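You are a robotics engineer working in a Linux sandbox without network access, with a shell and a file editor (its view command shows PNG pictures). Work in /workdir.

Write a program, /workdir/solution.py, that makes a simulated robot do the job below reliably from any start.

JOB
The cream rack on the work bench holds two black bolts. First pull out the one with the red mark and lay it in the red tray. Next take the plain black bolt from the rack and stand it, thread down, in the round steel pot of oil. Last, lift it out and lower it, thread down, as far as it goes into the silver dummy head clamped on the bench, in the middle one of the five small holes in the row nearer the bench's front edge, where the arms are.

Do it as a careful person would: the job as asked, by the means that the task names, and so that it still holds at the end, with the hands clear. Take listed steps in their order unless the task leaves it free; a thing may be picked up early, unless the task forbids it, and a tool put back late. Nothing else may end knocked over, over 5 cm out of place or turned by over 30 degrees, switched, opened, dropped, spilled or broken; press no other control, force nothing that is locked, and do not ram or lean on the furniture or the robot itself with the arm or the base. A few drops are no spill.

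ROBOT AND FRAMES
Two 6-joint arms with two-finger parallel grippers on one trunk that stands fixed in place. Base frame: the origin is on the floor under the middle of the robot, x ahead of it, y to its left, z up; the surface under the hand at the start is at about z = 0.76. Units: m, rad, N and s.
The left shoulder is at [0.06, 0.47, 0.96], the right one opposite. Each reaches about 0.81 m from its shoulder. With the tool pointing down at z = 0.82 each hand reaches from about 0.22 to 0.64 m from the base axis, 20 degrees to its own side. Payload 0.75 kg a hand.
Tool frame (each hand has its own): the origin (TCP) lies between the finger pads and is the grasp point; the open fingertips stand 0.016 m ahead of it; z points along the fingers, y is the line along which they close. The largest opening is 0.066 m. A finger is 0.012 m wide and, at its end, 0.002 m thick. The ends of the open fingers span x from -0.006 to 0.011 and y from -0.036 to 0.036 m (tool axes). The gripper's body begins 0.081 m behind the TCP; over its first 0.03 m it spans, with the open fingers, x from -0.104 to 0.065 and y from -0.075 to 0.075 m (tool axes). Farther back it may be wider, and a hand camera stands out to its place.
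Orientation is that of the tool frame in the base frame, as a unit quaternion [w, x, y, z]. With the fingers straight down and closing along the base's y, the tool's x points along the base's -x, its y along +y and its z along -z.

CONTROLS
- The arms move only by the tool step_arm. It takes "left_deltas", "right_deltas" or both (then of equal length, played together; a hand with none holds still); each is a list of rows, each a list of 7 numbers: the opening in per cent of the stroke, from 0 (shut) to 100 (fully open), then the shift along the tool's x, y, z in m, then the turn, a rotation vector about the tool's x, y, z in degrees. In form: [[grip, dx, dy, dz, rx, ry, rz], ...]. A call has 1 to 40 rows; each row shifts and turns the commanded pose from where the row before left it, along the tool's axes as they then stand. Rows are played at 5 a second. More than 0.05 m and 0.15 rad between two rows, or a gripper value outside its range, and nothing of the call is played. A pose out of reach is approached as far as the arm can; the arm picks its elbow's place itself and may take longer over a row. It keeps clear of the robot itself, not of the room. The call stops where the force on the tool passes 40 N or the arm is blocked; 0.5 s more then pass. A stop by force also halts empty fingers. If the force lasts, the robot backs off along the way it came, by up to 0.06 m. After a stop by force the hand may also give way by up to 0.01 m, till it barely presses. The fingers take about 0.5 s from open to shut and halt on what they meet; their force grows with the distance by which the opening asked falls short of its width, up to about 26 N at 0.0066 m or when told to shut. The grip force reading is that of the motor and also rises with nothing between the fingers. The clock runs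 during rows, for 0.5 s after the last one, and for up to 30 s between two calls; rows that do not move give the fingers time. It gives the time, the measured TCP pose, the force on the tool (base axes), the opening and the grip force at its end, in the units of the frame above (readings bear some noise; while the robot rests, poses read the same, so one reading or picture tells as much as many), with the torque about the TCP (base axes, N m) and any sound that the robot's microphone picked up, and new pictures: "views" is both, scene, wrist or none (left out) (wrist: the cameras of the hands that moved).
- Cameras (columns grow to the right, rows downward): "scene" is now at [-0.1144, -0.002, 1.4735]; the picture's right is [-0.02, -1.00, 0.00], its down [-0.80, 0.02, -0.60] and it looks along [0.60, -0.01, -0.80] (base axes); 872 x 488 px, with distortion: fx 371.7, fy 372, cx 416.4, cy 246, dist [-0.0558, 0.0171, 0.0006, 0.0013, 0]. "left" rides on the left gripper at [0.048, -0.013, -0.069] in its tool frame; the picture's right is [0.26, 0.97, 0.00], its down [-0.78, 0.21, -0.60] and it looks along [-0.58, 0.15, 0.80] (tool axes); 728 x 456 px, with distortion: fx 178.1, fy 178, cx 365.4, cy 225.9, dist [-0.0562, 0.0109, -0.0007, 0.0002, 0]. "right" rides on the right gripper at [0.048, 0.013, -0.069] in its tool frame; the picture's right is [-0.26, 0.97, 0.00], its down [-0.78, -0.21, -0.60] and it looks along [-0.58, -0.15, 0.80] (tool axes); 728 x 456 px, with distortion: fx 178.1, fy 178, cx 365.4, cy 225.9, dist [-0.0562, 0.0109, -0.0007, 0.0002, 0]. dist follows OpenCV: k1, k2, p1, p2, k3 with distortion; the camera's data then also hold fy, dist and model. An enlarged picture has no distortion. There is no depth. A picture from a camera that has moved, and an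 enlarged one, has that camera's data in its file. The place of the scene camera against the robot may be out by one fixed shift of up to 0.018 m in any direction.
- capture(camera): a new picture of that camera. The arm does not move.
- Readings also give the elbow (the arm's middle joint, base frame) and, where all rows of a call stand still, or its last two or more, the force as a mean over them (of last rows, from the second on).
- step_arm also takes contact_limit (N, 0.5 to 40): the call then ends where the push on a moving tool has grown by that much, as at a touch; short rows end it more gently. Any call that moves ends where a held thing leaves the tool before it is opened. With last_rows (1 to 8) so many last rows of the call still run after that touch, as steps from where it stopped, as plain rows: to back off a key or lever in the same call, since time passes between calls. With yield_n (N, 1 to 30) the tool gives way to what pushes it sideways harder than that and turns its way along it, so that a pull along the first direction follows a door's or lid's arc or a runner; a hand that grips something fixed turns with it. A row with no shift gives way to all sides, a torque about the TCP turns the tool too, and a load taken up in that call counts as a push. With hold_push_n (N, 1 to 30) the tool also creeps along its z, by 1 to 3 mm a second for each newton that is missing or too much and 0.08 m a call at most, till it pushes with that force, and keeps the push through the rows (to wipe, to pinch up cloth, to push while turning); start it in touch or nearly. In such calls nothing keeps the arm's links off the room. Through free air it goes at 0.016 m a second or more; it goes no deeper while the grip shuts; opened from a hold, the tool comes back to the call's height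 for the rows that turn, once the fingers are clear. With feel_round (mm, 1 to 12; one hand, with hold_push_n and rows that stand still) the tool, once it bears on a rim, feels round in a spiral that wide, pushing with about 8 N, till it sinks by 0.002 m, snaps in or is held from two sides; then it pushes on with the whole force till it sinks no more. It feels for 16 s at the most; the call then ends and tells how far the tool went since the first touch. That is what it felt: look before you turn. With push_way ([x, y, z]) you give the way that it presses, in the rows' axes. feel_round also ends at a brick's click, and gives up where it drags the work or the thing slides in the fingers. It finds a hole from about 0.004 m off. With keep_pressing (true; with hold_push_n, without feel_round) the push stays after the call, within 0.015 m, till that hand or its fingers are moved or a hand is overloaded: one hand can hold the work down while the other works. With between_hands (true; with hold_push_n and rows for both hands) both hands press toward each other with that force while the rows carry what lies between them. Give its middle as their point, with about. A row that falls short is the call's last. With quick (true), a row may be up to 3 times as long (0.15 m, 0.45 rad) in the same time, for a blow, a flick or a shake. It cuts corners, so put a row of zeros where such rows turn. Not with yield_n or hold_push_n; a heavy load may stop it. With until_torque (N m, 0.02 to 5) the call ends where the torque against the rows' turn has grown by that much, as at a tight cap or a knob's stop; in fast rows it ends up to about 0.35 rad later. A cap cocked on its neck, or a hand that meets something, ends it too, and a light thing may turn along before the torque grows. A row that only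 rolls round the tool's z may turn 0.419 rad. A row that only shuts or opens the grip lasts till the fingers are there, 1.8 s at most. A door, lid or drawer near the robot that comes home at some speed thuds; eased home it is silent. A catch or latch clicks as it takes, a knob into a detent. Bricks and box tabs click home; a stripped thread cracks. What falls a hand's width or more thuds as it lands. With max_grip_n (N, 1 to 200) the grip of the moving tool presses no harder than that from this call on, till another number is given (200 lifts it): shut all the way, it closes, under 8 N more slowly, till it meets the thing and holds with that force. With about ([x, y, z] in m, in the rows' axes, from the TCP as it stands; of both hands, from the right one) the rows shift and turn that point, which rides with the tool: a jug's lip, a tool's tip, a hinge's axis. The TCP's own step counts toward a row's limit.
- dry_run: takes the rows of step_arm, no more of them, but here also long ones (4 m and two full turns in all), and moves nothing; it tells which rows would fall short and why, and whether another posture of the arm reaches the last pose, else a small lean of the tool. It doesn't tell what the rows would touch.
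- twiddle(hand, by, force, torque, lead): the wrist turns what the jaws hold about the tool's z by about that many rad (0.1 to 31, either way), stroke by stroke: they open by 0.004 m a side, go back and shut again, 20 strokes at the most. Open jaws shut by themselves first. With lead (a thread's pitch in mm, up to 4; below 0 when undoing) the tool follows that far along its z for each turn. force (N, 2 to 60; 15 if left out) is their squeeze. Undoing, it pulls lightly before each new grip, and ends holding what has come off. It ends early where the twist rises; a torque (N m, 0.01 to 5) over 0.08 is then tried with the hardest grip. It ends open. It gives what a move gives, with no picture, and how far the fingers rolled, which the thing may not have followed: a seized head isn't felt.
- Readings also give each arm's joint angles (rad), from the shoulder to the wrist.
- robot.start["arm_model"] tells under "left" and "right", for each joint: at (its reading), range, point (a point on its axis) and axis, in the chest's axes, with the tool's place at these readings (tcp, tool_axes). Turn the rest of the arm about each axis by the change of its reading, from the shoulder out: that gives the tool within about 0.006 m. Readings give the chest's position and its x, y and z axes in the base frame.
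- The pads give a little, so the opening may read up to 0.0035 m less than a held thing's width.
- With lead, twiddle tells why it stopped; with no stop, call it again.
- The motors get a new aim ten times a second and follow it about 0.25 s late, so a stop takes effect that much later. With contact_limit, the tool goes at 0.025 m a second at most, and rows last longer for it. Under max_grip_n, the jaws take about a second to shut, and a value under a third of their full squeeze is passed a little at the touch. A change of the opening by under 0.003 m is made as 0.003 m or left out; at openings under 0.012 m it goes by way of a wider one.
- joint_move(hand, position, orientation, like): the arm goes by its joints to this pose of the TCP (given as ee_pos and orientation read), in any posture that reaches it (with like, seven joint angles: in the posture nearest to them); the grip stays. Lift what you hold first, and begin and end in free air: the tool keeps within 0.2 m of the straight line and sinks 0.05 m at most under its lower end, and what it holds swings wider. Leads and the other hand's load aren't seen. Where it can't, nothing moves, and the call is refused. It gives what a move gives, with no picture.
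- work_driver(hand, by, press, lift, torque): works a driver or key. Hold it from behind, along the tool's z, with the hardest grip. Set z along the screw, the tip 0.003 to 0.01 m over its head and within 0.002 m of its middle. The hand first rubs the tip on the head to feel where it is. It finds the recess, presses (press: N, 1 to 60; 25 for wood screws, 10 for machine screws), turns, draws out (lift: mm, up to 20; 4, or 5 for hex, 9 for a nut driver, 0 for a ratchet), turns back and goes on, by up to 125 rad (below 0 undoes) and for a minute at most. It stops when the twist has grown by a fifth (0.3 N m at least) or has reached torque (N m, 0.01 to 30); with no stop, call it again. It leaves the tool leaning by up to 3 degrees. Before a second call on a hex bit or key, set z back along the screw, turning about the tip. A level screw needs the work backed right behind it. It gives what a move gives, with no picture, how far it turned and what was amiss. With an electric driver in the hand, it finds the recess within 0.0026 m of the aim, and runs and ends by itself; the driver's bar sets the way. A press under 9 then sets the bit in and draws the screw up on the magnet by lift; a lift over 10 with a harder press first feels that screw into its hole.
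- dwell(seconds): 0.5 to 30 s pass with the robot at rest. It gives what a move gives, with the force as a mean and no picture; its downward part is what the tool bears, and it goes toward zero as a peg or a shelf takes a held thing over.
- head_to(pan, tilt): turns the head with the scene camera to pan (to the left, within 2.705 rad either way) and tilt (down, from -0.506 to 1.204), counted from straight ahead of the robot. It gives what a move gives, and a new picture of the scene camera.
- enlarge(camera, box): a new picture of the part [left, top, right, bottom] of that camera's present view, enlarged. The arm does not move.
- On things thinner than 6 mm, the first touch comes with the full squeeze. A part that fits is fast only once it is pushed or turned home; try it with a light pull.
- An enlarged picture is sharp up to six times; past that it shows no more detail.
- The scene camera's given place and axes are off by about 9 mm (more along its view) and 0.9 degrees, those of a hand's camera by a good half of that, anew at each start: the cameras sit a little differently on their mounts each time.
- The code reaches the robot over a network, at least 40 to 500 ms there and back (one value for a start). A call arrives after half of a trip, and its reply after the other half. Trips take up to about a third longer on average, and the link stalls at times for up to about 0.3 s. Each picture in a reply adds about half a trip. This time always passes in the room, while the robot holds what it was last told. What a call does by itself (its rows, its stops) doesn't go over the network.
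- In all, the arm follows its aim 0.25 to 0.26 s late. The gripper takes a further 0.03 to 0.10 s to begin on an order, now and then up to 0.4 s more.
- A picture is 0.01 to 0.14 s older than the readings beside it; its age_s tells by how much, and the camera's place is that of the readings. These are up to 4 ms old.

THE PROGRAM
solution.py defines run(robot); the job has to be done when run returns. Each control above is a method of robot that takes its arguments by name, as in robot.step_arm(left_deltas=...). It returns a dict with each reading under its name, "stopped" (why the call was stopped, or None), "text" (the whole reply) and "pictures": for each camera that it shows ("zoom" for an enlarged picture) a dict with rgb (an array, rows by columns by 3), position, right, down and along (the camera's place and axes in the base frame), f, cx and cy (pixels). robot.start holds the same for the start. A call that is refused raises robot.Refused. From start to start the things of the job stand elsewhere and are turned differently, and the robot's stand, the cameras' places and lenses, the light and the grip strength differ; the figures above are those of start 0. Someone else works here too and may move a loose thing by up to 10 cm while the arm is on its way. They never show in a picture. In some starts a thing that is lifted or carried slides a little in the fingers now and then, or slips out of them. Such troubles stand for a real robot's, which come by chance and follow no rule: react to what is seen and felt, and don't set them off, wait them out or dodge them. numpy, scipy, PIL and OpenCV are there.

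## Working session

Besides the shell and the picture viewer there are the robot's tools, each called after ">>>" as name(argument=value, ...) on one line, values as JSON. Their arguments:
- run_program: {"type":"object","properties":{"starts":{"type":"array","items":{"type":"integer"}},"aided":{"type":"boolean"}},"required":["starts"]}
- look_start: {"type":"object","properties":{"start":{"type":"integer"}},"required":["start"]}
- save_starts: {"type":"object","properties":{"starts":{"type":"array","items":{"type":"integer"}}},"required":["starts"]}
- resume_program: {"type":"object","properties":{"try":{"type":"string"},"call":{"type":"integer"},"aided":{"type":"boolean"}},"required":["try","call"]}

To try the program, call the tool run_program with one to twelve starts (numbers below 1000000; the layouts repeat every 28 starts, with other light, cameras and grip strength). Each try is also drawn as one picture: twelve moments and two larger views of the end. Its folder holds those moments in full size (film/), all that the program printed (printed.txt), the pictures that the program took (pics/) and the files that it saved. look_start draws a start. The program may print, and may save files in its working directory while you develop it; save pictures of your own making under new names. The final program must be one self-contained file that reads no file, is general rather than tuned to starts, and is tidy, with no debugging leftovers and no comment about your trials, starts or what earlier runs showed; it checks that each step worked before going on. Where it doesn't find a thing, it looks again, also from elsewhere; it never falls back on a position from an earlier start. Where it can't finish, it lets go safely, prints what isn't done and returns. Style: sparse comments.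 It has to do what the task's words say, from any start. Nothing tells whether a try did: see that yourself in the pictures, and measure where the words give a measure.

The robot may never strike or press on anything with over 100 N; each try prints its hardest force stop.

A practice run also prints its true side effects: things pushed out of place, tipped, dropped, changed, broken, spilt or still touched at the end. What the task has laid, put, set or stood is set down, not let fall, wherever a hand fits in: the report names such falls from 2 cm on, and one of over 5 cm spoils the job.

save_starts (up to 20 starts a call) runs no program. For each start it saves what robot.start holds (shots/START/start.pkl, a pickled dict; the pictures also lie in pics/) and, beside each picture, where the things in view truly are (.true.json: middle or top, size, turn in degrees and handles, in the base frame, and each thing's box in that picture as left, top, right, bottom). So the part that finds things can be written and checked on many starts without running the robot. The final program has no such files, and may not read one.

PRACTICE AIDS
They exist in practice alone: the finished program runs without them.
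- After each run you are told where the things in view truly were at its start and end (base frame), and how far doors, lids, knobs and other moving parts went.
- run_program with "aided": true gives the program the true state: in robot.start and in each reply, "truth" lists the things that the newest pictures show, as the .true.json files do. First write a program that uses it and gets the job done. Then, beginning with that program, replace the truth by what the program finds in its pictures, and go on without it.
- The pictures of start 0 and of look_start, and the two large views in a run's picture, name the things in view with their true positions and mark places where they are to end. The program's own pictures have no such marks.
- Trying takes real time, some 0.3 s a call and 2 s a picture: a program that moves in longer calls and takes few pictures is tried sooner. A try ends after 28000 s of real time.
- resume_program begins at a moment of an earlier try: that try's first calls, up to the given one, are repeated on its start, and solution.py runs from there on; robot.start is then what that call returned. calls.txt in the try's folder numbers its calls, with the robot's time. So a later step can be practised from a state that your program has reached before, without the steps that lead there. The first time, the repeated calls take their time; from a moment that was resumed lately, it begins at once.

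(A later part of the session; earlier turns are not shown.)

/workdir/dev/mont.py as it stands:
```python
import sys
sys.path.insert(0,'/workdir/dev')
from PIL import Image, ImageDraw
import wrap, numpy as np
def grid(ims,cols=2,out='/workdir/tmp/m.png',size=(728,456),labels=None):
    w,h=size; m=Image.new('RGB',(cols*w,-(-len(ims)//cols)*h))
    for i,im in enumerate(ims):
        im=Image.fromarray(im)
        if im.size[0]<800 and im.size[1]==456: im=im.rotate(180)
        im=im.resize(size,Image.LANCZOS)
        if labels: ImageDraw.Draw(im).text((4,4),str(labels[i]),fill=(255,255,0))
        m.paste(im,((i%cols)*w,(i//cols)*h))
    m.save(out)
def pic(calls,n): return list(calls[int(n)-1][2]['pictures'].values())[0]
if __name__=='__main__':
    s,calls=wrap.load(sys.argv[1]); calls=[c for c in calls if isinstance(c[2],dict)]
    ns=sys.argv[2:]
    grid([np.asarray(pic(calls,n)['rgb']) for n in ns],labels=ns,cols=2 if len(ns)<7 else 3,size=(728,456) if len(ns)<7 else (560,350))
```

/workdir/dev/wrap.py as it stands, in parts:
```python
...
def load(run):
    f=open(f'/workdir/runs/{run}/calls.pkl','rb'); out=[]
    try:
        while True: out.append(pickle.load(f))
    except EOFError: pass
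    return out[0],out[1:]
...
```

>>> run_program(starts=[2,5,6,7], aided=true)

```text
start 2: the program ran to its end; ended at 309 s after 151 calls; force stops 0; side effects: none; picture: runs/022_start2/film.png
truly, at the start (base frame, m): red-marked reject bolt middle [0.55, -0.262, 0.837], turned 48.0 degrees; reject tray top [0.375, 0.022, 0.764], turned 158.0 degrees; head bolt middle [0.5, -0.218, 0.837], turned -90.0 degrees; steel oil pot middle [0.343, -0.192, 0.79], turned 7.0 degrees; red parts tray middle [0.375, 0.022, 0.78], turned 158.0 degrees; black run-in button middle [0.515, -0.353, 0.836], slid to -0.0 (shut 0.0, open 0.004); green run-out button middle [0.515, -0.413, 0.836], slid to -0.0 (shut 0.0, open 0.004); dummy head on the bench middle [0.63, 0.083, 0.843], turned -90.0 degrees; bolt rack middle [0.6, -0.24, 0.79], turned -90.0 degrees; main switch middle [0.655, -0.383, 0.844], turned to 90.0 degrees (shut 0.0, open 90.0); right seat foot middle [0.52, 0.441, 0.89], slid to -0.0 (shut 0.0, open 0.003)
truly, at the end (base frame, m): red-marked reject bolt middle [0.38, 0.023, 0.771], turned -116.0 degrees; reject tray top [0.375, 0.022, 0.764], turned 158.0 degrees; head bolt middle [0.582, 0.096, 0.843], turned -25.0 degrees; steel oil pot middle [0.343, -0.192, 0.79], turned 7.0 degrees; probe tool zero button middle [0.518, 0.453, 1.016], slid to -0.0 (shut 0.0, open 0.004); probe tool slide switch middle [0.518, 0.497, 1.016], slid to 0.0 (shut 0.0, open 0.012); right seat foot middle [0.52, 0.441, 0.89], slid to -0.0 (shut 0.0, open 0.003); multi-probe tool middle [0.531, 0.585, 0.973], turned -90.0 degrees; fifth probe middle [0.52, 0.393, 0.845], slid to -0.0 (shut 0.0, open 0.014); green run-out button middle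 [0.515, -0.413, 0.836], slid to -0.0 (shut 0.0, open 0.004); fourth probe middle [0.52, 0.489, 0.845], slid to -0.0 (shut 0.0, open 0.014); black run-in button middle [0.515, -0.353, 0.836], slid to -0.0 (shut 0.0, open 0.004); third probe middle [0.52, 0.585, 0.845], slid to -0.0 (shut 0.0, open 0.014); second probe middle [0.52, 0.681, 0.845], slid to -0.0 (shut 0.0, open 0.014); left seat foot middle [0.52, 0.729, 0.89], slid to -0.0 (shut 0.0, open 0.003); main switch middle [0.655, -0.383, 0.844], turned to 90.0 degrees (shut 0.0, open 90.0)
truly, parts that move: black run-in button slides from 0 (shut) to 4 (open) mm: -0 at the start, -0 to -0 on the way, -0 at the end; green run-out button slides from 0 (shut) to 4 (open) mm: -0 at the start, -0 to -0 on the way, -0 at the end; main switch turns from 0 (shut) to 90 (open) degrees: 90 at the start, 90 to 90 on the way, 90 at the end; right seat foot slides from 0 (shut) to 3 (open) mm: -0 at the start, -0 to -0 on the way, -0 at the end; fourth probe slides from 0 (shut) to 14 (open) mm: -0 at the start, -0 to -0 on the way, -0 at the end; left seat foot slides from 0 (shut) to 3 (open) mm: -0 at the start, -0 to -0 on the way, -0 at the end; probe tool zero button slides from 0 (shut) to 4 (open) mm: -0 at the start, -0 to -0 on the way, -0 at the end; probe tool slide switch slides from 0 (shut) to 12 (open) mm: 0 at the start, 0 to 0 on the way, 0 at the end
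done

start 5: the program ran to its end; ended at 503 s after 200 calls; force stops 0; side effects: none; picture: runs/022_start5/film.png
truly, at the start (base frame, m): red-marked reject bolt middle [0.55, -0.312, 0.837], turned 48.0 degrees; reject tray top [0.343, 0.229, 0.764], turned 120.0 degrees; head bolt middle [0.5, -0.268, 0.837], turned -90.0 degrees; steel oil pot middle [0.404, -0.001, 0.79], turned -30.0 degrees; red parts tray middle [0.343, 0.229, 0.78], turned 120.0 degrees; dummy head on the bench middle [0.63, 0.033, 0.843], turned -90.0 degrees; right seat foot middle [0.52, 0.391, 0.89], slid to -0.0 (shut 0.0, open 0.003); black run-in button middle [0.515, -0.403, 0.836], slid to -0.0 (shut 0.0, open 0.004); fourth probe middle [0.52, 0.439, 0.845], slid to -0.0 (shut 0.0, open 0.014); green run-out button middle [0.515, -0.463, 0.836], slid to -0.0 (shut 0.0, open 0.004)
truly, at the end (base frame, m): red-marked reject bolt middle [0.341, 0.235, 0.771], turned 34.0 degrees; reject tray top [0.343, 0.229, 0.764], turned 120.0 degrees; head bolt middle [0.582, 0.045, 0.843], turned -39.0 degrees; steel oil pot middle [0.404, -0.001, 0.79], turned -30.0 degrees; probe tool zero button middle [0.518, 0.403, 1.016], slid to -0.0 (shut 0.0, open 0.004); probe tool slide switch middle [0.518, 0.447, 1.016], slid to 0.0 (shut 0.0, open 0.012); multi-probe tool middle [0.531, 0.535, 0.973], turned -90.0 degrees; right seat foot middle [0.52, 0.391, 0.89], slid to -0.0 (shut 0.0, open 0.003); fourth probe middle [0.52, 0.439, 0.845], slid to -0.0 (shut 0.0, open 0.014); black run-in button middle [0.515, -0.403, 0.836], slid to -0.0 (shut 0.0, open 0.004); fifth probe middle [0.52, 0.343, 0.845], slid to -0.0 (shut 0.0, open 0.014); green run-out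 button middle [0.515, -0.463, 0.836], slid to -0.0 (shut 0.0, open 0.004); third probe middle [0.52, 0.535, 0.845], slid to -0.0 (shut 0.0, open 0.014); red parts tray middle [0.343, 0.229, 0.78], turned 120.0 degrees; second probe middle [0.52, 0.631, 0.845], slid to -0.0 (shut 0.0, open 0.014); main switch middle [0.655, -0.433, 0.844], turned to 90.0 degrees (shut 0.0, open 90.0)
truly, parts that move: right seat foot slides from 0 (shut) to 3 (open) mm: -0 at the start, -0 to -0 on the way, -0 at the end; black run-in button slides from 0 (shut) to 4 (open) mm: -0 at the start, -0 to -0 on the way, -0 at the end; fourth probe slides from 0 (shut) to 14 (open) mm: -0 at the start, -0 to -0 on the way, -0 at the end; green run-out button slides from 0 (shut) to 4 (open) mm: -0 at the start, -0 to -0 on the way, -0 at the end; main switch turns from 0 (shut) to 90 (open) degrees: 90 at the start, 90 to 90 on the way, 90 at the end; third probe slides from 0 (shut) to 14 (open) mm: -0 at the start, -0 to -0 on the way, -0 at the end; second probe slides from 0 (shut) to 14 (open) mm: -0 at the start, -0 to -0 on the way, -0 at the end; left seat foot slides from 0 (shut) to 3 (open) mm: -0 at the start, -0 to -0 on the way, -0 at the end
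the red-marked bolt has moved by 0.014 m
a pose is out of reach
the left arm has no free way
the plain bolt has moved by 0.012 m
no hand can get at the plain bolt
no hand can get at the plain bolt
not done

start 6: the program ran to its end; ended at 332 s after 157 calls; force stops 0; side effects: none; picture: runs/022_start6/film.png
truly, at the start (base frame, m): red-marked reject bolt middle [0.55, -0.212, 0.837], turned 48.0 degrees; reject tray top [0.369, 0.305, 0.764], turned 176.0 degrees; head bolt middle [0.5, -0.168, 0.837], turned -90.0 degrees; steel oil pot middle [0.418, 0.036, 0.79], turned -20.0 degrees; red parts tray middle [0.369, 0.305, 0.78], turned 176.0 degrees; green run-out button middle [0.515, -0.363, 0.836], slid to -0.0 (shut 0.0, open 0.004); dummy head on the bench middle [0.63, 0.133, 0.843], turned -90.0 degrees
truly, at the end (base frame, m): red-marked reject bolt middle [0.372, 0.283, 0.771], turned 124.0 degrees; reject tray top [0.369, 0.305, 0.764], turned 176.0 degrees; head bolt middle [0.582, 0.144, 0.843], turned -46.0 degrees; steel oil pot middle [0.418, 0.036, 0.79], turned -20.0 degrees; probe tool zero button middle [0.518, 0.503, 1.016], slid to -0.0 (shut 0.0, open 0.004); probe tool slide switch middle [0.518, 0.547, 1.016], slid to 0.0 (shut 0.0, open 0.012); right seat foot middle [0.52, 0.491, 0.89], slid to -0.0 (shut 0.0, open 0.003); multi-probe tool middle [0.531, 0.635, 0.973], turned -90.0 degrees; green run-out button middle [0.515, -0.363, 0.836], slid to -0.0 (shut 0.0, open 0.004); red parts tray middle [0.369, 0.305, 0.78], turned 176.0 degrees; fourth probe middle [0.52, 0.539, 0.845], slid to -0.0 (shut 0.0, open 0.014); black run-in button middle [0.515, -0.303, 0.836], slid to -0.0 (shut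 0.0, open 0.004); third probe middle [0.52, 0.635, 0.845], slid to -0.0 (shut 0.0, open 0.014)
truly, parts that move: green run-out button slides from 0 (shut) to 4 (open) mm: -0 at the start, -0 to -0 on the way, -0 at the end; black run-in button slides from 0 (shut) to 4 (open) mm: -0 at the start, -0 to -0 on the way, -0 at the end; probe tool zero button slides from 0 (shut) to 4 (open) mm: -0 at the start, -0 to -0 on the way, -0 at the end; right seat foot slides from 0 (shut) to 3 (open) mm: -0 at the start, -0 to -0 on the way, -0 at the end; fourth probe slides from 0 (shut) to 14 (open) mm: -0 at the start, -0 to -0 on the way, -0 at the end; third probe slides from 0 (shut) to 14 (open) mm: -0 at the start, -0 to -0 on the way, -0 at the end; probe tool slide switch slides from 0 (shut) to 12 (open) mm: 0 at the start, 0 to 0 on the way, 0 at the end; main switch turns from 0 (shut) to 90 (open) degrees: 90 at the start, 90 to 90 on the way, 90 at the end
done

start 7: the program ran to its end; ended at 320 s after 150 calls; force stops 0; side effects: none; picture: runs/022_start7/film.png
truly, at the start (base frame, m): red-marked reject bolt middle [0.55, -0.262, 0.837], turned 48.0 degrees; reject tray top [0.369, 0.231, 0.764], turned 152.0 degrees; head bolt middle [0.5, -0.218, 0.837], turned -90.0 degrees; steel oil pot middle [0.4, 0.049, 0.79], turned -140.0 degrees; red parts tray middle [0.369, 0.231, 0.78], turned 152.0 degrees; probe tool zero button middle [0.518, 0.453, 1.016], slid to -0.0 (shut 0.0, open 0.004); dummy head on the bench middle [0.63, 0.083, 0.843], turned -90.0 degrees; right seat foot middle [0.52, 0.441, 0.89], slid to -0.0 (shut 0.0, open 0.003); probe tool slide switch middle [0.518, 0.497, 1.016], slid to 0.0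 (shut 0.0, open 0.012); green run-out button middle [0.515, -0.412, 0.836], slid to -0.0 (shut 0.0, open 0.004); fourth probe middle [0.52, 0.489, 0.845], slid to -0.0 (shut 0.0, open 0.014)
truly, at the end (base frame, m): red-marked reject bolt middle [0.369, 0.237, 0.771], turned 65.0 degrees; reject tray top [0.369, 0.231, 0.764], turned 152.0 degrees; head bolt middle [0.583, 0.094, 0.843], turned -28.0 degrees; steel oil pot middle [0.4, 0.049, 0.79], turned -140.0 degrees; probe tool zero button middle [0.518, 0.453, 1.016], slid to -0.0 (shut 0.0, open 0.004); probe tool slide switch middle [0.518, 0.497, 1.016], slid to 0.0 (shut 0.0, open 0.012); right seat foot middle [0.52, 0.441, 0.89], slid to -0.0 (shut 0.0, open 0.003); multi-probe tool middle [0.531, 0.585, 0.973], turned -90.0 degrees; fourth probe middle [0.52, 0.489, 0.845], slid to -0.0 (shut 0.0, open 0.014); green run-out button middle [0.515, -0.412, 0.836], slid to -0.0 (shut 0.0, open 0.004); black run-in button middle [0.515, -0.352, 0.836], slid to -0.0 (shut 0.0, open 0.004); third probe middle [0.52, 0.585, 0.845], slid to -0.0 (shut 0.0, open 0.014); red parts tray middle [0.369, 0.231, 0.78], turned 152.0 degrees; second probe middle [0.52, 0.681, 0.845], slid to -0.0 (shut 0.0, open 0.014)
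truly, parts that move: probe tool zero button slides from 0 (shut) to 4 (open) mm: -0 at the start, -0 to -0 on the way, -0 at the end; right seat foot slides from 0 (shut) to 3 (open) mm: -0 at the start, -0 to -0 on the way, -0 at the end; probe tool slide switch slides from 0 (shut) to 12 (open) mm: 0 at the start, 0 to 0 on the way, 0 at the end; green run-out button slides from 0 (shut) to 4 (open) mm: -0 at the start, -0 to -0 on the way, -0 at the end; fourth probe slides from 0 (shut) to 14 (open) mm: -0 at the start, -0 to -0 on the way, -0 at the end; black run-in button slides from 0 (shut) to 4 (open) mm: -0 at the start, -0 to -0 on the way, -0 at the end; main switch turns from 0 (shut) to 90 (open) degrees: 90 at the start, 90 to 90 on the way, 90 at the end; third probe slides from 0 (shut) to 14 (open) mm: -0 at the start, -0 to -0 on the way, -0 at the end
done
```

```bash
cd /workdir; cut -c1-230 runs/022_start5/log.txt
```

```text
#2   travel right [ 12. -29. 111.  -0.  89.  -0.] [ 290. -420. 1099.]
#4   travel left [-12. -29. 111.  -0.  89.   0.] [ 291.  420. 1099.]
#9   travel right [40. 14. 77. -0. 84.  0.] [ 406. -184. 1034.]
#12   travel right [ 43.   2.  98.  -7.  66. -30.] [ 376. -204. 1014.]
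#15   travel right [34. 23. 74. 17. 46. 13.] [ 525. -103. 1022.]
#18   travel right [ 60.   9. 110. -78.  32.  87.] [ 402.  -81. 1005.]
#21   travel right [ 72.  36.  53. -25.  65.  48.] [ 324.   88. 1007.]
#24   travel right [44.  7. 83.  2. 80. 44.] [ 365. -165. 1053.]
#27   travel right [ 24. -18. 142.  77.  15. -88.] [ 374. -272.  982.]
#30   travel right [ 12. -30. 111.  -0.  89.   0.] [ 290. -422. 1099.]
#31   travel left [-44.  24.  62.  -0.  90.  -0.] [ 411.  124. 1036.]
#34   travel left [-48.  10.  87.   6.  69.  31.] [ 378.  146. 1016.]
#37   travel left [-38.  32.  58. -16.  52. -16.] [ 532.   48. 1034.]
#40   travel left [-62.  17.  98.  73.  32. -80.] [416.  36. 996.]
#43   travel left [-49.  17.  68.  -2.  85. -44.] [ 368.  104. 1057.]
#46   travel left [-32. -11. 135. -80.  13.  90.] [389. 226. 986.]
#49   travel left [-44.  17.  79.  -0.  54.  30.] [ 452.   98. 1026.]
#52   travel left [-12. -29. 111.  -0.  89.   0.] [ 287.  412. 1097.]
redness 0.02
redness 0.53
#53 bolts ['plain centre [ 499.8 -269.5  836.9] tilt 0.0', 'red-marked centre [ 549.7 -313.6  836.9] tilt 0.0'] places [ 0.6301  0.0432  0.8741 -0.0014  0.5997 -0.2918  0.8199 -0.0021]
#54 found tray [344.3 228.3] -59.8 [(54, [0.343, 0.229, 0.78], 120.0)]
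#55 found pot [404.1  -1.5] 0.0 [(55, [0.404, -0.001, 0.79], -30.0)]
#55 == lay_in_tray t 110.3
#55 == pick_up t 110.3
#55 seize right cost 12.3 h 110.3 slant 35.0 az 70.0 [  -0.   31.  100.   72.   54. -118.]
#56   grip right 0.028 -> 0.028
#57   travel right [  -5.   26.  102.   69.   59. -115.] [ 533. -354.  904.]
#60 measure True [18.4 30. ] red-marked centre [ 549.2 -313.2  836.8] tilt 0.8 truth(#60) [ 550. -312.  837.] tilt 0
#61    ease right [ 536.6 -347.8  899.4] miss [ 0.  -0.   0.9] [ 0.1 -0.2  0. ]  F [-14.  -2.   4.] 
#62    glide right [ 547.7 -316.   877.6] miss [-0.2  0.7  1.6] [ 0.2 -0.3  0.1]  F [-13.  -1.   5.] 
#63   grip right 0 -> 0.0087
#63 seized red-marked centre [ 549.2 -313.2  836.8] tilt 0.8 grip h 111.7 slant 34.8 ahead 1.1 y 0.0
#64    glide right [ 548.5 -315.7  960. ] miss [ 0.  -0.8  0.4] [-0.3 -0.1 -0. ] tip miss [ 0.2 -1.4  0.4] F [-0.  1. -9.] 
#64 == hand_over t 144.3
#65   travel right [ 53.  24.  86.  53.  28. -62.] [360.  58. 987.]
#68 measure True [10.7 32. ] red-marked centre [358.7  55.5 942.4] tilt 6.3 grip h 115.0 slant 29.1 ahead 1.5 y 0.1 truth(#68) [361.  61. 930.] tilt 16
#68 seize left cost 8.1 h 65.5 slant 30.0 az -71.3 [-46.  11. 120.  68. -23. -54.]
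#69   grip left 0.028 -> 0.028
#70   travel left [-43.   6. 129.  64. -32. -45.] [344.  99. 959.]
#73 measure True [20.4 35. ] red-marked centre [359.   59.  926.4] tilt 15.6 grip h 125.9 slant 20.0 ahead 14.5 y -1.0 truth(#73) [360.  61. 927.] tilt 16
TROUBLE the red-marked bolt has moved by 0.014 m
#74    glide left [328.5 141.9 978.5] miss [ 0.1  0.1 -0.7] [-0.   0.2 -0.2]  F [ 10. -12.  -6.] 
#75   travel left [-12. -29. 110.  -0.  89.   0.] [ 286.  411. 1098.]
#77    glide right [ 360.5   68.  1012.3] miss [0.5 0.5 0.3] [-0.   0.   0.1] tip miss [0.5 0.4 0.3] F [ 0.  0. -9.] 
#78 found tray [343.9 227.9] -59.8 [(78, [0.343, 0.229, 0.78], 120.0)]
#79 found pot [403.   -2.1] 0.0 [(79, [0.404, -0.001, 0.79], -30.0)]
#79 == lay_in_tray t 189.8
#80   travel right [ 67.  61.  38. -13.  41. 128.] [359. 179. 850.]
#83 measure True [17.1 28. ] red-marked centre [341.8 229.5 834.8] tilt 85.1 grip h 124.3 slant 19.0 ahead 14.2 y 0.6 truth(#83) [342. 232. 833.] tilt 84
#84 found tray [343.8 228. ] -59.7 [(84, [0.343, 0.229, 0.78], 120.0)]
#85    ease right [357.8 178.1 833.5] miss [-1.9 -1.7 -7.1] [-0.5  0.8 -0.1] tip miss [-2.1 -1.9 -7.4] F [-11. -31.   2.] 
#86    ease right [360.  180.7 841.6] miss [0.4 0.8 0.9] [ 0.  -0.1 -0.2] tip miss [0.8 1.  0.9] F [-0. -2.  4.] 
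#88    glide right [359.5 181.2 904.8] miss [-0.3  0.6 -6.3] [-0.3  0.2  0. ] tip miss [-0.4  0.4 -6.8] F [ -8. -20.  -4.] 
#89 found tray [343.9 228.1] -59.7 [(89, [0.343, 0.229, 0.78], 120.0)]
#92   travel right [ 12. -29. 111.  -0.  88.   0.] [ 290. -423. 1098.]
#94 found pot [403.2  -0.3] 0.0 [(94, [0.404, -0.001, 0.79], -30.0)]
#94 == lay_in_tray t 240.1
#94 == hand_over t 240.1
#95   travel right [ 38.   7. 119. -75. -41.  58.] [ 355.  -75. 1008.]
#98 measure True [20.3 40. ] red-marked centre [358.5 -51.9 950.4] tilt 5.5 grip h 129.7 slant 24.2 ahead 16.4 y -1.4 truth(#98) [359. -53. 954.] tilt 5
#98 seize left cost 7.1 h 81.0 slant 30.0 az -88.7 [-50.  29.  88. -75.  35.  94.]
#99   grip left 0.028 -> 0.028
#100   travel left [-49.  20.  93. -58.  38.  85.] [357. -10. 991.]
#103 measure True [24.2 43. ] red-marked centre [356.9 -52.3 951.3] tilt 4.9 grip h 126.1 slant 23.8 ahead 16.8 y -1.9 truth(#103) [357. -53. 951.] tilt 5
#104    ease left [356.4 -18.5 985.6] miss [ 0.4 -0.1  1.5] [0.  0.2 0.1]  F [-11.  14.  -1.] 
#105    glide left [355.7 -50.6 961.9] miss [-0.9  0.7  0.5] [-0.2  0.3  0.1]  F [-10.  15.   1.] 
#106   grip left 0 -> 0.009
#107   grip right 0.028 -> 0.0277
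#107 seized red-marked centre [356.4 -52.2 950.5] tilt 4.9 grip h 81.4 slant 30.1 ahead 1.2 y -0.0
#108    glide right [ 340.3 -121.3 1018.7] miss [-4.1  0.7 -0.6] [0.1 0.1 0.5]  F [10.  9. -4.] 
#109   travel right [ 12. -29. 111.  -0.  89.   0.] [ 289. -425. 1097.]
#110   travel left [-46.  32.  91.  10.  81.  14.] [346. 220. 837.]
#113 measure True [17. 29.] red-marked centre [342.3 229.2 832.1] tilt 83.9 grip h 81.1 slant 30.6 ahead 2.7 y 1.4 truth(#113) [341. 232. 831.] tilt 85
#114 found tray [343.1 229.4] -59.8 [(114, [0.343, 0.229, 0.78], 120.0)]
#115    ease left [345.1 223.  828.2] miss [-0.7  0.5 -0.3] [ 0.1  0.3 -0.2] tip miss [-0.5  0.7 -0. ] F [ 5. -3.  4.] 
#116    glide left [345.1 223.  787.7] miss [-0.7  0.5 -0.9] [0.4 0.3 0. ] tip miss [-0.8  0.6 -0.3] F [ 1. -0.  6.] 
#117   grip left 0.018 -> 0.0179
#118    glide left [356.3 204.6 834.2] miss [-0.1  0.2  2.1] [-0.1  0.   0. ]  F [-1.  3. -9.] 
#119    glide left [357.1 203.8 876.5] miss [ 0.8 -0.8  2.3] [-0.1 -0.  -0.2]  F [ 3. -2. -7.] 
#122 measure True [26.3 50. ] red-marked centre [341.1 234.7 771. ] tilt 88.1 truth(#122) [341. 235. 771.] tilt 88
#122 == stand_in_pot t 313.3
#122 == pick_up t 313.3
#123   travel left [-12. -29. 111.  -0.  89.  -0.] [ 286.  412. 1096.]
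#123 seize right cost 1.5 h 103.1 slant 50.0 az 60.0 [ 13.  20. 111.  59.  33. -94.]
#124   grip right 0.028 -> 0.0277
#125   travel right [  9.  12. 114.  54.  38. -86.] [ 483. -301.  913.]
#128 measure True [19.3 30. ] plain centre [ 500.  -268.9  836.7] tilt 0.4 truth(#128) [ 500. -268.  837.] tilt 0
#129    ease right [ 483.1 -293.8  903. ] miss [-2.3 -0.3  3.7] [-0.2 -0.1 -0.1]  F [-12.  -4.   3.] 
#130    glide right [ 497.3 -271.2  869.2] miss [-1.2 -0.1  0.5] [-0.1 -0.  -0.1]  F [-11.  -5.   4.] 
#131   grip right 0 -> 0.009
#131 seized plain centre [ 499.5 -268.7  836.7] tilt 0.5 grip h 103.7 slant 50.1 ahead 1.8 y -0.0
#132    glide right [ 498.9 -272.2  950.2] miss [ 1.2 -1.2 -1.2] [-0.3 -0.1 -0.3] tip miss [ 1.4 -1.7 -1.2] F [ 3.  1. -9.] 
#133   travel right [ 46.  26.  82.  34.  42. -50.] [405.  -3. 958.]
#136 measure True [16.7 33. ] plain centre [405.5  -1.6 922.3] tilt 1.5 grip h 105.7 slant 48.5 ahead 1.8 y -0.5 truth(#136) [406.  -1. 924.] tilt 2
#137 found pot [402.5  -1. ] 0.0 [(137, [0.404, -0.001, 0.79], -30.0)]
#138    glide right [404.6  -4.4 895.4] miss [ 2.3 -0.6  0.8] [-0.1 -0.2 -0.3] tip miss [ 2.8 -0.8  0.8] F [2. 3. 4.] 
#139    ease right [403.8  -2.9 881.7] miss [1.5 0.8 0. ] [ 0.4 -0.1 -0. ] tip miss [1.7 1.5 0. ] F [3. 1. 6.] 
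#140    ease right [402.6  -3.8 881.7] miss [0.3 0.  0.1] [0.  0.1 0.1] tip miss [0.2 0.  0.1] F [3. 0. 6.] 
#141    glide right [402.1  -3.5 867.8] miss [-0.2  0.3  0.7] [-0.   0.2 -0.4] tip miss [-0.6  0.3  0.7] F [3. 0. 5.] 
#142   grip right 0.016 -> 0.0157
#144   grip right 0.028 -> 0.0277
#145    glide right [395.8 -38.5 900.6] miss [ 0.6 -1.2 -1.4] [-0.4 -0.2 -0.2]  F [10. 11. -6.] 
#148 measure True [15.7 28. ] plain centre [401.5  -0.3 832.6] tilt 0.8 truth(#148) [402.   0. 835.] tilt 0
#148 == set_in_head t 367.2
#148 == pick_up t 367.2
#149   travel right [ 12. -29. 111.   0.  89.  -0.] [ 289. -421. 1098.]
#149 seize left cost 3.2 h 110.3 slant 35.0 az -110.9 [-38.  44.  76. -64.  60. 107.]
#150   grip left 0.028 -> 0.028
#151   travel left [-35.  39.  79. -58.  64. 107.] [418.  40. 901.]
#154 measure True [17.5 30. ] plain centre [402.5  -0.9 833.7] tilt 0.6 truth(#154) [402.   0. 835.] tilt 0
#155    ease left [416.3  31.8 896.1] miss [ 0.7 -1.4  0.4] [ 0.2 -0.5  0.3]  F [-11.  10.   4.] 
#156    glide left [403.5   2.1 872.6] miss [-0.5 -0.3 -0.3] [0.  0.1 0.3]  F [-16.  14.   3.] 
#157   grip left 0 -> 0.009
#157 seized plain centre [402.4  -0.9 833.7] tilt 0.6 grip h 110.3 slant 34.9 ahead 2.0 y 0.0
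#158    glide left [405.1   0.7 957.2] miss [ 0.4 -0.4 -2.1] [-0.1 -0.3 -0. ] tip miss [ 1.  -0.5 -2.1] F [ -2.   0. -10.] 
#159   travel left [-32.  41.  53. -41.  48.  59.] [ 581.   46. 1011.]
#162 measure True [27. 40.] plain centre [584.1  42.9 973.6] tilt 0.8 grip h 108.2 slant 34.5 ahead 3.2 y 2.2 truth(#162) [585.  44. 973.] tilt 1
#163    ease left [579.   49.5 986.7] miss [-0.7  3.  -3.6] [ 0.3  0.4 -0.1] tip miss [-1.5  3.6 -3.7] F [ 3. -1.  4.] 
#164    ease left [578.5  46.2 988.6] miss [-1.3 -0.3 -1.7] [-0.   0.1  0. ] tip miss [-1.5 -0.3 -1.7] F [ 2. -1.  4.] 
#165    ease left [580.6  47.8 990.4] miss [0.9 1.4 0.1] [ 0.3 -0.2  0.3] tip miss [1.2 1.9 0.1] F [ 6. -2.  6.] 
#166    ease left [579.2  45.2 990.9] miss [-0.5 -1.2  0.6] [ 0.2  0.2 -0.2] tip miss [-0.9 -0.9  0.5] F [ 4. -2.  6.] 
#167    ease left [579.8  46.8 989.5] miss [ 0.   0.3 -0.9] [ 0.  -0.  -0.1] tip miss [ 0.1  0.4 -0.9] F [ 6. -2.  6.] 
#170   learn scene True
#170   learn left True
#170 measure True [28.2 41. ] plain centre [581.9  42.6 950.6] tilt 0.3 grip h 109.3 slant 34.4 ahead 4.1 y 1.7 truth(#170) [582.  44. 950.] tilt 1
#171    glide left [578.4  46.9 974.7] miss [-0.9 -0.4 -0.7] [ 0.1  0.1 -0.1] tip miss [-1.1 -0.2 -0.7] F [ 6. -5.  5.] 
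#172    glide left [578.7  46.6 944.5] miss [-0.6 -0.7  1.1] [-0.2  0.1 -0.1] tip miss [-0.8 -1.1  1.1] F [ 3. -2.  5.] 
#173    glide left [579.5  47.3 911.3] miss [ 0.3 -0.  -2.1] [-0.   0.3  0.4] tip miss [-0.2 -0.  -2.1] F [-9.  5.  2.] 
#174    glide left [579.5  46.9 891.4] miss [ 0.2 -0.4 -1. ] [-0.   0.1  0.2] tip miss [-0.  -0.4 -1. ] F [-4.  3.  6.] 
#175   grip left 0.028 -> 0.028
#177   grip left 0.036 -> 0.0358
#178    glide left [567.   82.5 924.4] miss [ 1.6 -2.9  4.8] [-0.5 -0.5 -0.1]  F [ 21. -12.  -6.] 
TROUBLE the left arm has no free way
#180    glide left [553.6 121.7 952.9] miss [ 0.7 -0.1  0.5] [ 0.2 -0.4 -0.2]  F [ 20. -10.  -4.] 
#181   travel left [-12. -29. 111.  -0.  88.  -0.] [ 287.  412. 1095.]
#183 found tray [344.2 227.9] -59.8 [(183, [0.343, 0.229, 0.78], 120.0)]
#184 found pot [403.6  -2.2] 0.0 [(184, [0.404, -0.001, 0.79], -30.0)]
#184 == set_in_head t 448.3
#184 == pick_up t 448.3
#184 seize left cost 5.4 h 110.3 slant 35.0 az -70.0 [-30.  47.  65. -61.  37.  80.]
#185   grip left 0.028 -> 0.028
#187   travel left [-29.  39.  75. -59.  39.  85.] [566.  83. 920.]
#190 measure True [10.1 14. ] plain centre [581.   43.2 841.1] tilt 1.0 truth(#190) [582.  45. 843.] tilt 0
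TROUBLE the plain bolt has moved by 0.012 m
#192    glide left [553.5 122.8 948.1] miss [-0.5  0.6 -1.5] [ 0.3  0.  -0.1]  F [15. -7. -6.] 
#193   travel left [-12. -29. 111.  -0.  89.  -0.] [ 286.  411. 1097.]
#195 found tray [344.2 227.8] -59.8 [(195, [0.343, 0.229, 0.78], 120.0)]
#196 found pot [403.6  -2.2] 0.0 [(196, [0.404, -0.001, 0.79], -30.0)]
#196 == set_in_head t 486.0
#196 == pick_up t 486.0
TROUBLE no hand can get at the plain bolt
#199 found tray [344.1 227.8] -59.8 [(199, [0.343, 0.229, 0.78], 120.0)]
#200 found pot [403.5  -2.2] 0.0 [(200, [0.404, -0.001, 0.79], -30.0)]
#200 == set_in_head t 495.4
#200 == pick_up t 495.4
TROUBLE no hand can get at the plain bolt
```

```bash
cd /workdir; for k in 2 6 7; do echo; grep -E "measure|seize|TROUB|==|STOP|found|learn|places" runs/022_start$k/log.txt | cut -c1-200; done
```

```text
#11   learn right False
#14   learn right False
#23   learn right False
#32   learn right False
#56 bolts ['plain centre [ 502.5 -226.8  837. ] tilt 0.0', 'red-marked centre [ 551.9 -271.4  837. ] tilt 0.0'] places [ 0.6365  0.0847  0.874  -0.0125  0.6022 -0.25    0.82   -0.013 ]
#57 found tray [381.5  15.4] -22.2 [(54, [0.375, 0.022, 0.78], 158.0)]
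#58 found pot [ 348.1 -199.5] 0.0 [(58, [0.343, -0.192, 0.79], 7.0)]
#58 == lay_in_tray t 101.4
#58 == pick_up t 101.4
#58 seize right cost 8.0 h 96.1 slant 35.0 az 40.0 [ 14.  25. 114. -62. -24.  44.]
#63 measure True [16.7 30. ] red-marked centre [ 551.9 -271.2  837. ] tilt 0.3 truth(#63) [ 550. -262.  837.] tilt 0
#66 seized red-marked centre [ 551.5 -270.7  837. ] tilt 0.5 grip h 96.1 slant 35.2 ahead -0.1 y -0.0
#72 measure True [ 8.6 16. ] red-marked centre [382.9  13.9 834.1] tilt 83.9 grip h 97.2 slant 35.3 ahead 0.1 y 0.7 truth(#72) [379.  23. 836.] tilt 84
#77 found tray [381.   12.6] -22.2 [(74, [0.375, 0.022, 0.78], 158.0)]
#85 measure True [ 9.4 17. ] red-marked centre [383.1  14.7 771.5] tilt 88.0 truth(#85) [380.  23. 771.] tilt 88
#85 == stand_in_pot t 182.9
#85 == pick_up t 182.9
#85 seize right cost 1.8 h 103.1 slant 50.0 az 60.0 [ 19.  22. 108.  57.  30. -87.]
#90 measure True [17.5 30. ] plain centre [ 500.9 -228.3  838.2] tilt 0.5 truth(#90) [ 500. -218.  837.] tilt 0
#93 seized plain centre [ 501.3 -228.5  838.2] tilt 0.5 grip h 102.8 slant 49.8 ahead 1.6 y 0.0
#98 measure True [19.9 35. ] plain centre [ 345.2 -196.5  906.4] tilt 4.5 grip h 118.2 slant 45.8 ahead 5.9 y 2.0 truth(#98) [ 343. -188.  906.] tilt 5
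#99 found pot [ 347.5 -199.7] 0.0 [(99, [0.343, -0.192, 0.79], 7.0)]
#103 measure True [20.9 34. ] plain centre [ 348.5 -198.9  924.3] tilt 0.3 grip h 118.2 slant 45.8 ahead 6.3 y 1.7 truth(#103) [ 347. -190.  924.] tilt 1
#104 found pot [ 347.6 -200.1] 0.0 [(104, [0.343, -0.192, 0.79], 7.0)]
#115 measure True [15.5 28. ] plain centre [ 347.5 -199.4  834.5] tilt 0.3 truth(#115) [ 346. -191.  835.] tilt 0
#115 == set_in_head t 232.1
#115 == pick_up t 232.1
#116 seize left cost 4.5 h 110.3 slant 35.0 az -89.6 [-60.  59.  45. -46.  34.  59.]
#121 measure True [15.4 30. ] plain centre [ 348.6 -200.8  834.6] tilt 0.2 truth(#121) [ 346. -191.  835.] tilt 0
#124 seized plain centre [ 347.6 -200.8  834.6] tilt 0.3 grip h 111.8 slant 35.0 ahead 1.6 y 0.0
#129 measure True [26.6 39. ] plain centre [586.9  85.  962.9] tilt 2.1 grip h 113.7 slant 33.5 ahead 2.2 y 0.6 truth(#129) [579.  97. 965.] tilt 2
#136   learn scene True
#136   learn left True
#136 measure True [26.3 38. ] plain centre [587.7  87.3 954.7] tilt 1.2 grip h 112.8 slant 32.3 ahead 1.0 y -0.1 truth(#136) [581.  97. 954.] tilt 1
#140   learn scene True
#140   learn left True
#140 measure True [26.5 38. ] plain centre [588.5  85.  951. ] tilt 0.4 grip h 113.6 slant 32.2 ahead 1.1 y 0.3 truth(#140) [581.  95. 952.] tilt 0
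#151 measure True [5.5 8. ] plain centre [589.1  84.9 843.4] tilt 0.1 truth(#151) [582.  96. 843.] tilt 0

#53 bolts ['plain centre [ 499.7 -162.6  837. ] tilt 0.0', 'red-marked centre [ 549.9 -206.3  837. ] tilt 0.0'] places [ 0.6281  0.1511  0.8741  0.0052  0.5998 -0.1841  0.82    0.0048]
#54 found tray [367.4 310.7] -4.2 [(54, [0.369, 0.305, 0.78], 176.0)]
#55 found pot [416.8  41.4] 0.0 [(55, [0.418, 0.036, 0.79], -20.0)]
#55 == lay_in_tray t 101.5
#55 == pick_up t 101.5
#55 seize right cost 12.5 h 110.3 slant 35.0 az 70.0 [  14.   33.   96.   77.   44. -112.]
#60 measure True [18.8 30. ] red-marked centre [ 549.5 -205.8  836.7] tilt 0.9 truth(#60) [ 550. -212.  837.] tilt 0
#63 seized red-marked centre [ 550.8 -206.3  836.7] tilt 1.0 grip h 110.5 slant 34.9 ahead 1.7 y 0.0
#64 == hand_over t 132.3
#68 measure True [18.7 33. ] red-marked centre [357.9  58.6 943.7] tilt 1.0 grip h 113.8 slant 34.4 ahead 1.6 y 1.5 truth(#68) [361.  54. 945.] tilt 2
#68 seize left cost 8.4 h 65.5 slant 30.0 az -80.4 [-41.  14. 116.  85. -33. -62.]
#74 measure True [18.6 35. ] red-marked centre [356.9  57.8 939.9] tilt 1.2 grip h 113.3 slant 34.6 ahead 1.5 y 1.4 truth(#74) [360.  53. 941.] tilt 2
#78 seized red-marked centre [356.9  57.7 938.8] tilt 1.3 grip h 66.5 slant 30.3 ahead 2.2 y -0.0
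#84 measure True [17. 30.] red-marked centre [368.7 310.7 832.9] tilt 82.1 grip h 68.1 slant 32.0 ahead 1.3 y -0.7 truth(#84) [372. 306. 833.] tilt 83
#85 found tray [366.8 310.3] -4.1 [(85, [0.369, 0.305, 0.78], 176.0)]
#94 measure True [19. 39.] red-marked centre [373.6 289.  770.3] tilt 88.5 truth(#94) [372. 283. 771.] tilt 88
#94 == stand_in_pot t 205.3
#94 == pick_up t 205.3
#96 seize right cost 1.2 h 103.1 slant 50.0 az 70.0 [ 25.  28.  98.  52.  35. -84.]
#101 measure True [18.8 30. ] plain centre [ 499.7 -162.2  837. ] tilt 0.7 truth(#101) [ 500. -168.  837.] tilt 0
#104 seized plain centre [ 498.6 -161.8  837. ] tilt 0.8 grip h 103.2 slant 50.0 ahead 1.8 y -0.0
#109 measure True [18.3 36. ] plain centre [415.2  42.3 904.2] tilt 5.1 grip h 119.9 slant 45.3 ahead 6.4 y 0.9 truth(#109) [418.  38. 904.] tilt 6
#110 found pot [415.7  41.4] 0.0 [(110, [0.418, 0.036, 0.79], -20.0)]
#114 measure True [20.9 39. ] plain centre [416.8  41.4 926.6] tilt 0.8 grip h 119.6 slant 44.3 ahead 7.5 y 1.4 truth(#114) [420.  36. 927.] tilt 1
#115 found pot [415.8  41.6] 0.0 [(115, [0.418, 0.036, 0.79], -20.0)]
#127 measure True [14.3 30. ] plain centre [416.6  39.4 836.6] tilt 1.2 truth(#127) [418.  34. 835.] tilt 0
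#127 == set_in_head t 266.3
#127 == pick_up t 266.3
#128 seize left cost 3.2 h 110.3 slant 35.0 az -110.1 [-34.  41.  81. -63.  62. 111.]
#133 measure True [13.4 30. ] plain centre [416.9  39.5 836.7] tilt 0.8 truth(#133) [418.  34. 835.] tilt 0
#136 seized plain centre [416.7  39.6 836.7] tilt 0.8 grip h 109.6 slant 35.3 ahead 3.5 y 0.0
#141 measure True [25.1 38. ] plain centre [582.5 150.8 965.4] tilt 0.6 grip h 113.7 slant 36.0 ahead 3.8 y 1.1 truth(#141) [585. 145. 966.] tilt 0
#146   learn scene False
#146   learn left True
#146 measure True [25.3 38. ] plain centre [580.2 150.6 954. ] tilt 0.5 grip h 113.5 slant 35.8 ahead 4.2 y 0.8 truth(#146) [583. 145. 955.] tilt 1
#157 measure True [5.1 7. ] plain centre [580.4 150.5 841.8] tilt 0.3 truth(#157) [582. 144. 843.] tilt 0

#53 bolts ['plain centre [ 501.6 -214.2  837. ] tilt 0.0', 'red-marked centre [ 551.8 -257.9  837. ] tilt 0.0'] places [ 0.6297  0.0995  0.8741  0.0057  0.6017 -0.2357  0.82    0.005 ]
#54 found tray [369.3 234.7] -27.8 [(54, [0.369, 0.231, 0.78], 152.0)]
#55 found pot [402.7  53.2] 0.0 [(55, [0.4, 0.049, 0.79], -140.0)]
#55 == lay_in_tray t 99.2
#55 == pick_up t 99.2
#55 seize right cost 12.4 h 110.3 slant 35.0 az 70.0 [   7.   32.   98.   75.   49. -116.]
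#60 measure True [18.4 30. ] red-marked centre [ 551.9 -257.8  836.7] tilt 0.6 truth(#60) [ 550. -262.  837.] tilt 0
#63 seized red-marked centre [ 553.3 -258.3  836.7] tilt 0.6 grip h 111.6 slant 34.8 ahead 1.8 y 0.0
#64 == hand_over t 129.7
#68 measure True [18.8 33. ] red-marked centre [357.9  60.6 942.2] tilt 1.0 grip h 114.5 slant 34.3 ahead 2.5 y 0.3 truth(#68) [358.  57. 946.] tilt 1
#68 seize left cost 8.1 h 65.5 slant 30.0 az -80.0 [-41.  14. 116.  85. -33. -62.]
#73 measure True [19.9 35. ] red-marked centre [357.3  60.5 940. ] tilt 1.9 grip h 113.3 slant 33.8 ahead 2.9 y -0.8 truth(#73) [358.  57. 942.] tilt 1
#77 seized red-marked centre [357.2  60.6 939. ] tilt 2.0 grip h 65.0 slant 29.9 ahead 1.2 y -0.0
#84 measure True [17.8 30. ] red-marked centre [370.2 238.  831. ] tilt 83.9 grip h 63.0 slant 30.5 ahead 2.3 y 0.7 truth(#84) [371. 234. 831.] tilt 85
#85 found tray [368.3 234.4] -27.7 [(85, [0.369, 0.231, 0.78], 152.0)]
#93 measure True [26.1 50. ] red-marked centre [370.8 239.3 771.4] tilt 88.7 truth(#93) [369. 237. 771.] tilt 88
#93 == stand_in_pot t 204.7
#93 == pick_up t 204.7
#94 seize right cost 1.3 h 103.1 slant 50.0 az 60.0 [ 21.  23. 107.  56.  29. -84.]
#99 measure True [18.7 30. ] plain centre [ 501.7 -213.9  837.1] tilt 0.3 truth(#99) [ 500. -218.  837.] tilt 0
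#102 seized plain centre [ 502.3 -214.3  837.1] tilt 0.5 grip h 104.1 slant 49.7 ahead 0.5 y 0.0
#107 measure True [19.6 36. ] plain centre [399.4  56.8 922.5] tilt 0.1 grip h 104.5 slant 49.3 ahead 1.7 y -0.1 truth(#107) [400.  53. 923.] tilt 0
#108 found pot [400.1  52.3] 0.0 [(108, [0.4, 0.049, 0.79], -140.0)]
#121 measure True [14.9 30. ] plain centre [400.6  54.5 834.4] tilt 0.5 truth(#121) [401.  51. 835.] tilt 0
#121 == set_in_head t 258.9
#121 == pick_up t 258.9
#122 seize left cost 3.2 h 110.3 slant 35.0 az -109.8 [-33.  37.  88. -65.  61. 115.]
#127 measure True [16.6 30. ] plain centre [401.   54.2 834.4] tilt 0.2 truth(#127) [401.  51. 835.] tilt 0
#130 seized plain centre [402.5  53.7 834.4] tilt 0.5 grip h 111.0 slant 34.8 ahead 2.3 y -0.0
#135 measure True [26.3 41. ] plain centre [582.   97.  970.5] tilt 0.5 grip h 111.6 slant 35.2 ahead 2.7 y 0.8 truth(#135) [583.  93. 971.] tilt 1
#139   learn scene False
#139   learn left True
#139 measure True [28.3 42. ] plain centre [582.7  99.  953. ] tilt 0.2 grip h 111.4 slant 35.2 ahead 2.7 y 1.0 truth(#139) [583.  95. 953.] tilt 1
#150 measure True [5.3 7. ] plain centre [582.1  99.1 842.5] tilt 0.2 truth(#150) [583.  94. 843.] tilt 0
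```

```bash
cd /workdir; python dev/mont.py 022_start2 11 14 23 32 17 35; python - <<'E'
import pickle,numpy as np
s=pickle.load(open('/workdir/shots/0/start.pkl','rb'))
for j in s['arm_model']['right']['joints'] if 'joints' in s['arm_model']['right'] else s['arm_model']['right']: print(j)
E
head -24 runs/022_start2/log.txt
```

```text
at
range
point
axis
slides
tcp
tool_axes
#2   travel right [ 12. -29. 111.   0.  89.  -0.] [ 291. -421. 1099.]
#4   travel left [-12. -29. 111.  -0.  89.   0.] [ 290.  421. 1098.]
#9   travel right [44. 20. 69.  0. 87.  0.] [ 401. -140. 1034.]
#11   learn right False
#12   travel right [ 48.   7.  92.  -7.  68. -31.] [ 371. -160. 1014.]
#14   learn right False
#15   travel right [38. 29. 65. 16. 50. 15.] [ 522.  -59. 1025.]
#18   travel right [ 62.  14. 103. -76.  31.  83.] [ 396.  -36. 1008.]
#21   travel right [48. 14. 74.  2. 83. 44.] [ 365. -123. 1050.]
#23   learn right False
#24   travel right [ 30. -14. 138.  80.  14. -90.] [ 366. -230.  978.]
#27   travel right [ 43.  13.  84.  -0.  52. -30.] [ 443. -111. 1022.]
#30   travel right [ 50.  -6. 106.  -5.  60.  14.] [ 325. -183. 1021.]
#32   learn right False
#33   travel right [ 12. -29. 111.   0.  89.  -0.] [ 292. -428. 1097.]
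#34   travel left [-40.  17.  72.   0.  86.  -0.] [ 416.  171. 1035.]
#37   travel left [-44.   4.  95.   6.  67.  31.] [ 381.  178. 1026.]
#40   travel left [-35.  26.  69. -17.  48. -14.] [ 536.   82. 1044.]
#43   travel left [-60.  11. 106.  76.  32. -84.] [ 406.   65. 1004.]
#46   travel left [-71.  41.  45.  24.  68. -46.] [ 323. -111. 1011.]
#49   travel left [-45.  10.  79.  -2.  81. -44.] [ 371.  137. 1061.]
#52   travel left [-26. -15. 139. -79.  14.  89.] [394. 271. 989.]
#55   travel left [-12. -30. 110.   0.  89.  -0.] [ 299.  409. 1106.]
redness 0.03Traceback (most recent call last):
  File "/workdir/dev/mont.py", line 18, in <module>
    grid([np.asarray(pic(calls,n)['rgb']) for n in ns],labels=ns,cols=2 if len(ns)<7 else 3,size=(728,456) if len(ns)<7 else (560,350))
                     ~~~^^^^^^^^^
  File "/workdir/dev/mont.py", line 14, in pic
    def pic(calls,n): return list(calls[int(n)-1][2]['pictures'].values())[0]
                             ~~~~~~~~~~~~~~~~~~~~~~~~~~~~~~~~~~~~~~~~~~~~~^^^
IndexError: list index out of range
```

View /workdir/tmp/m.png

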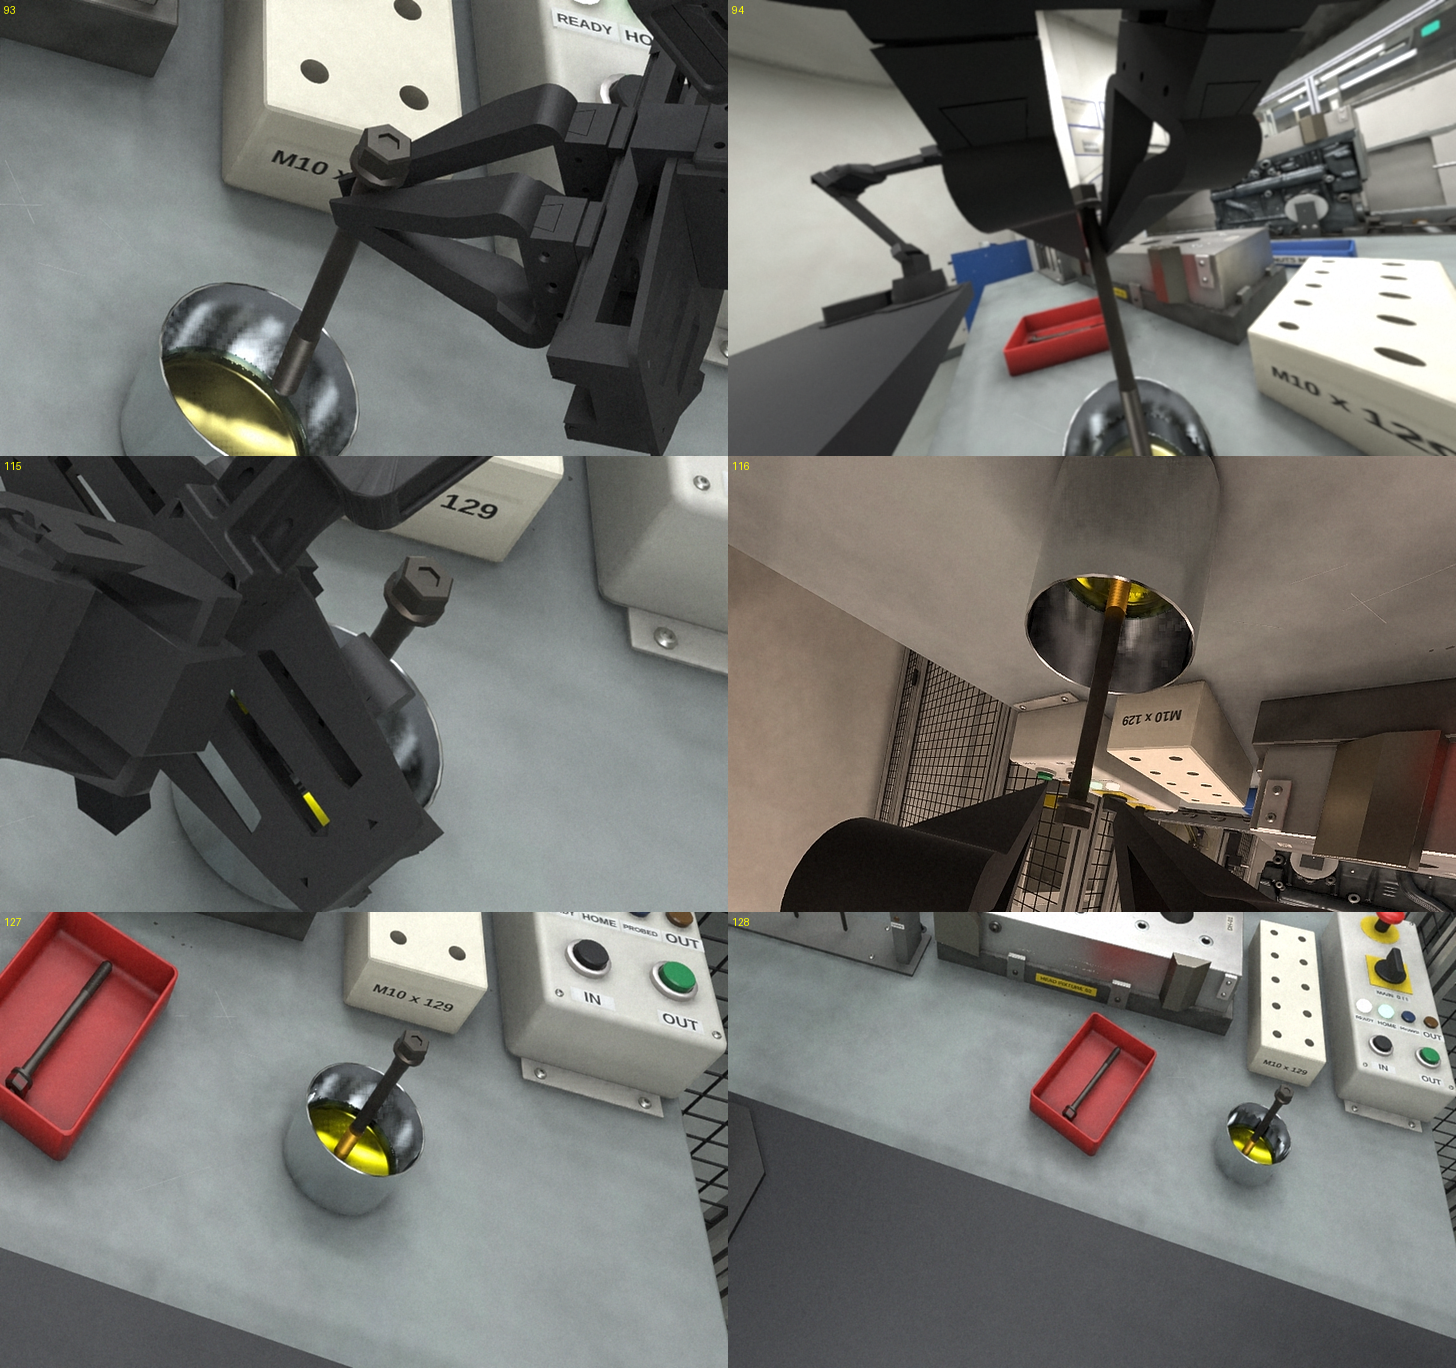

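```bash
cd /workdir; python dev/mont.py 022_start2 11 14 23 32 17 36; python - <<'E'
import pickle,numpy as np
s=pickle.load(open('/workdir/shots/0/start.pkl','rb'))
print(np.array(s['arm_model']['right']['range']))
E
```

```text
[[-3.05433  3.05433]
 [-1.81514  1.22173]
 [ 0.       0.     ]
 [ 0.03491  3.10669]
 [-3.05433  3.05433]
 [-1.8326   2.19911]
 [-3.05433  3.05433]]
```

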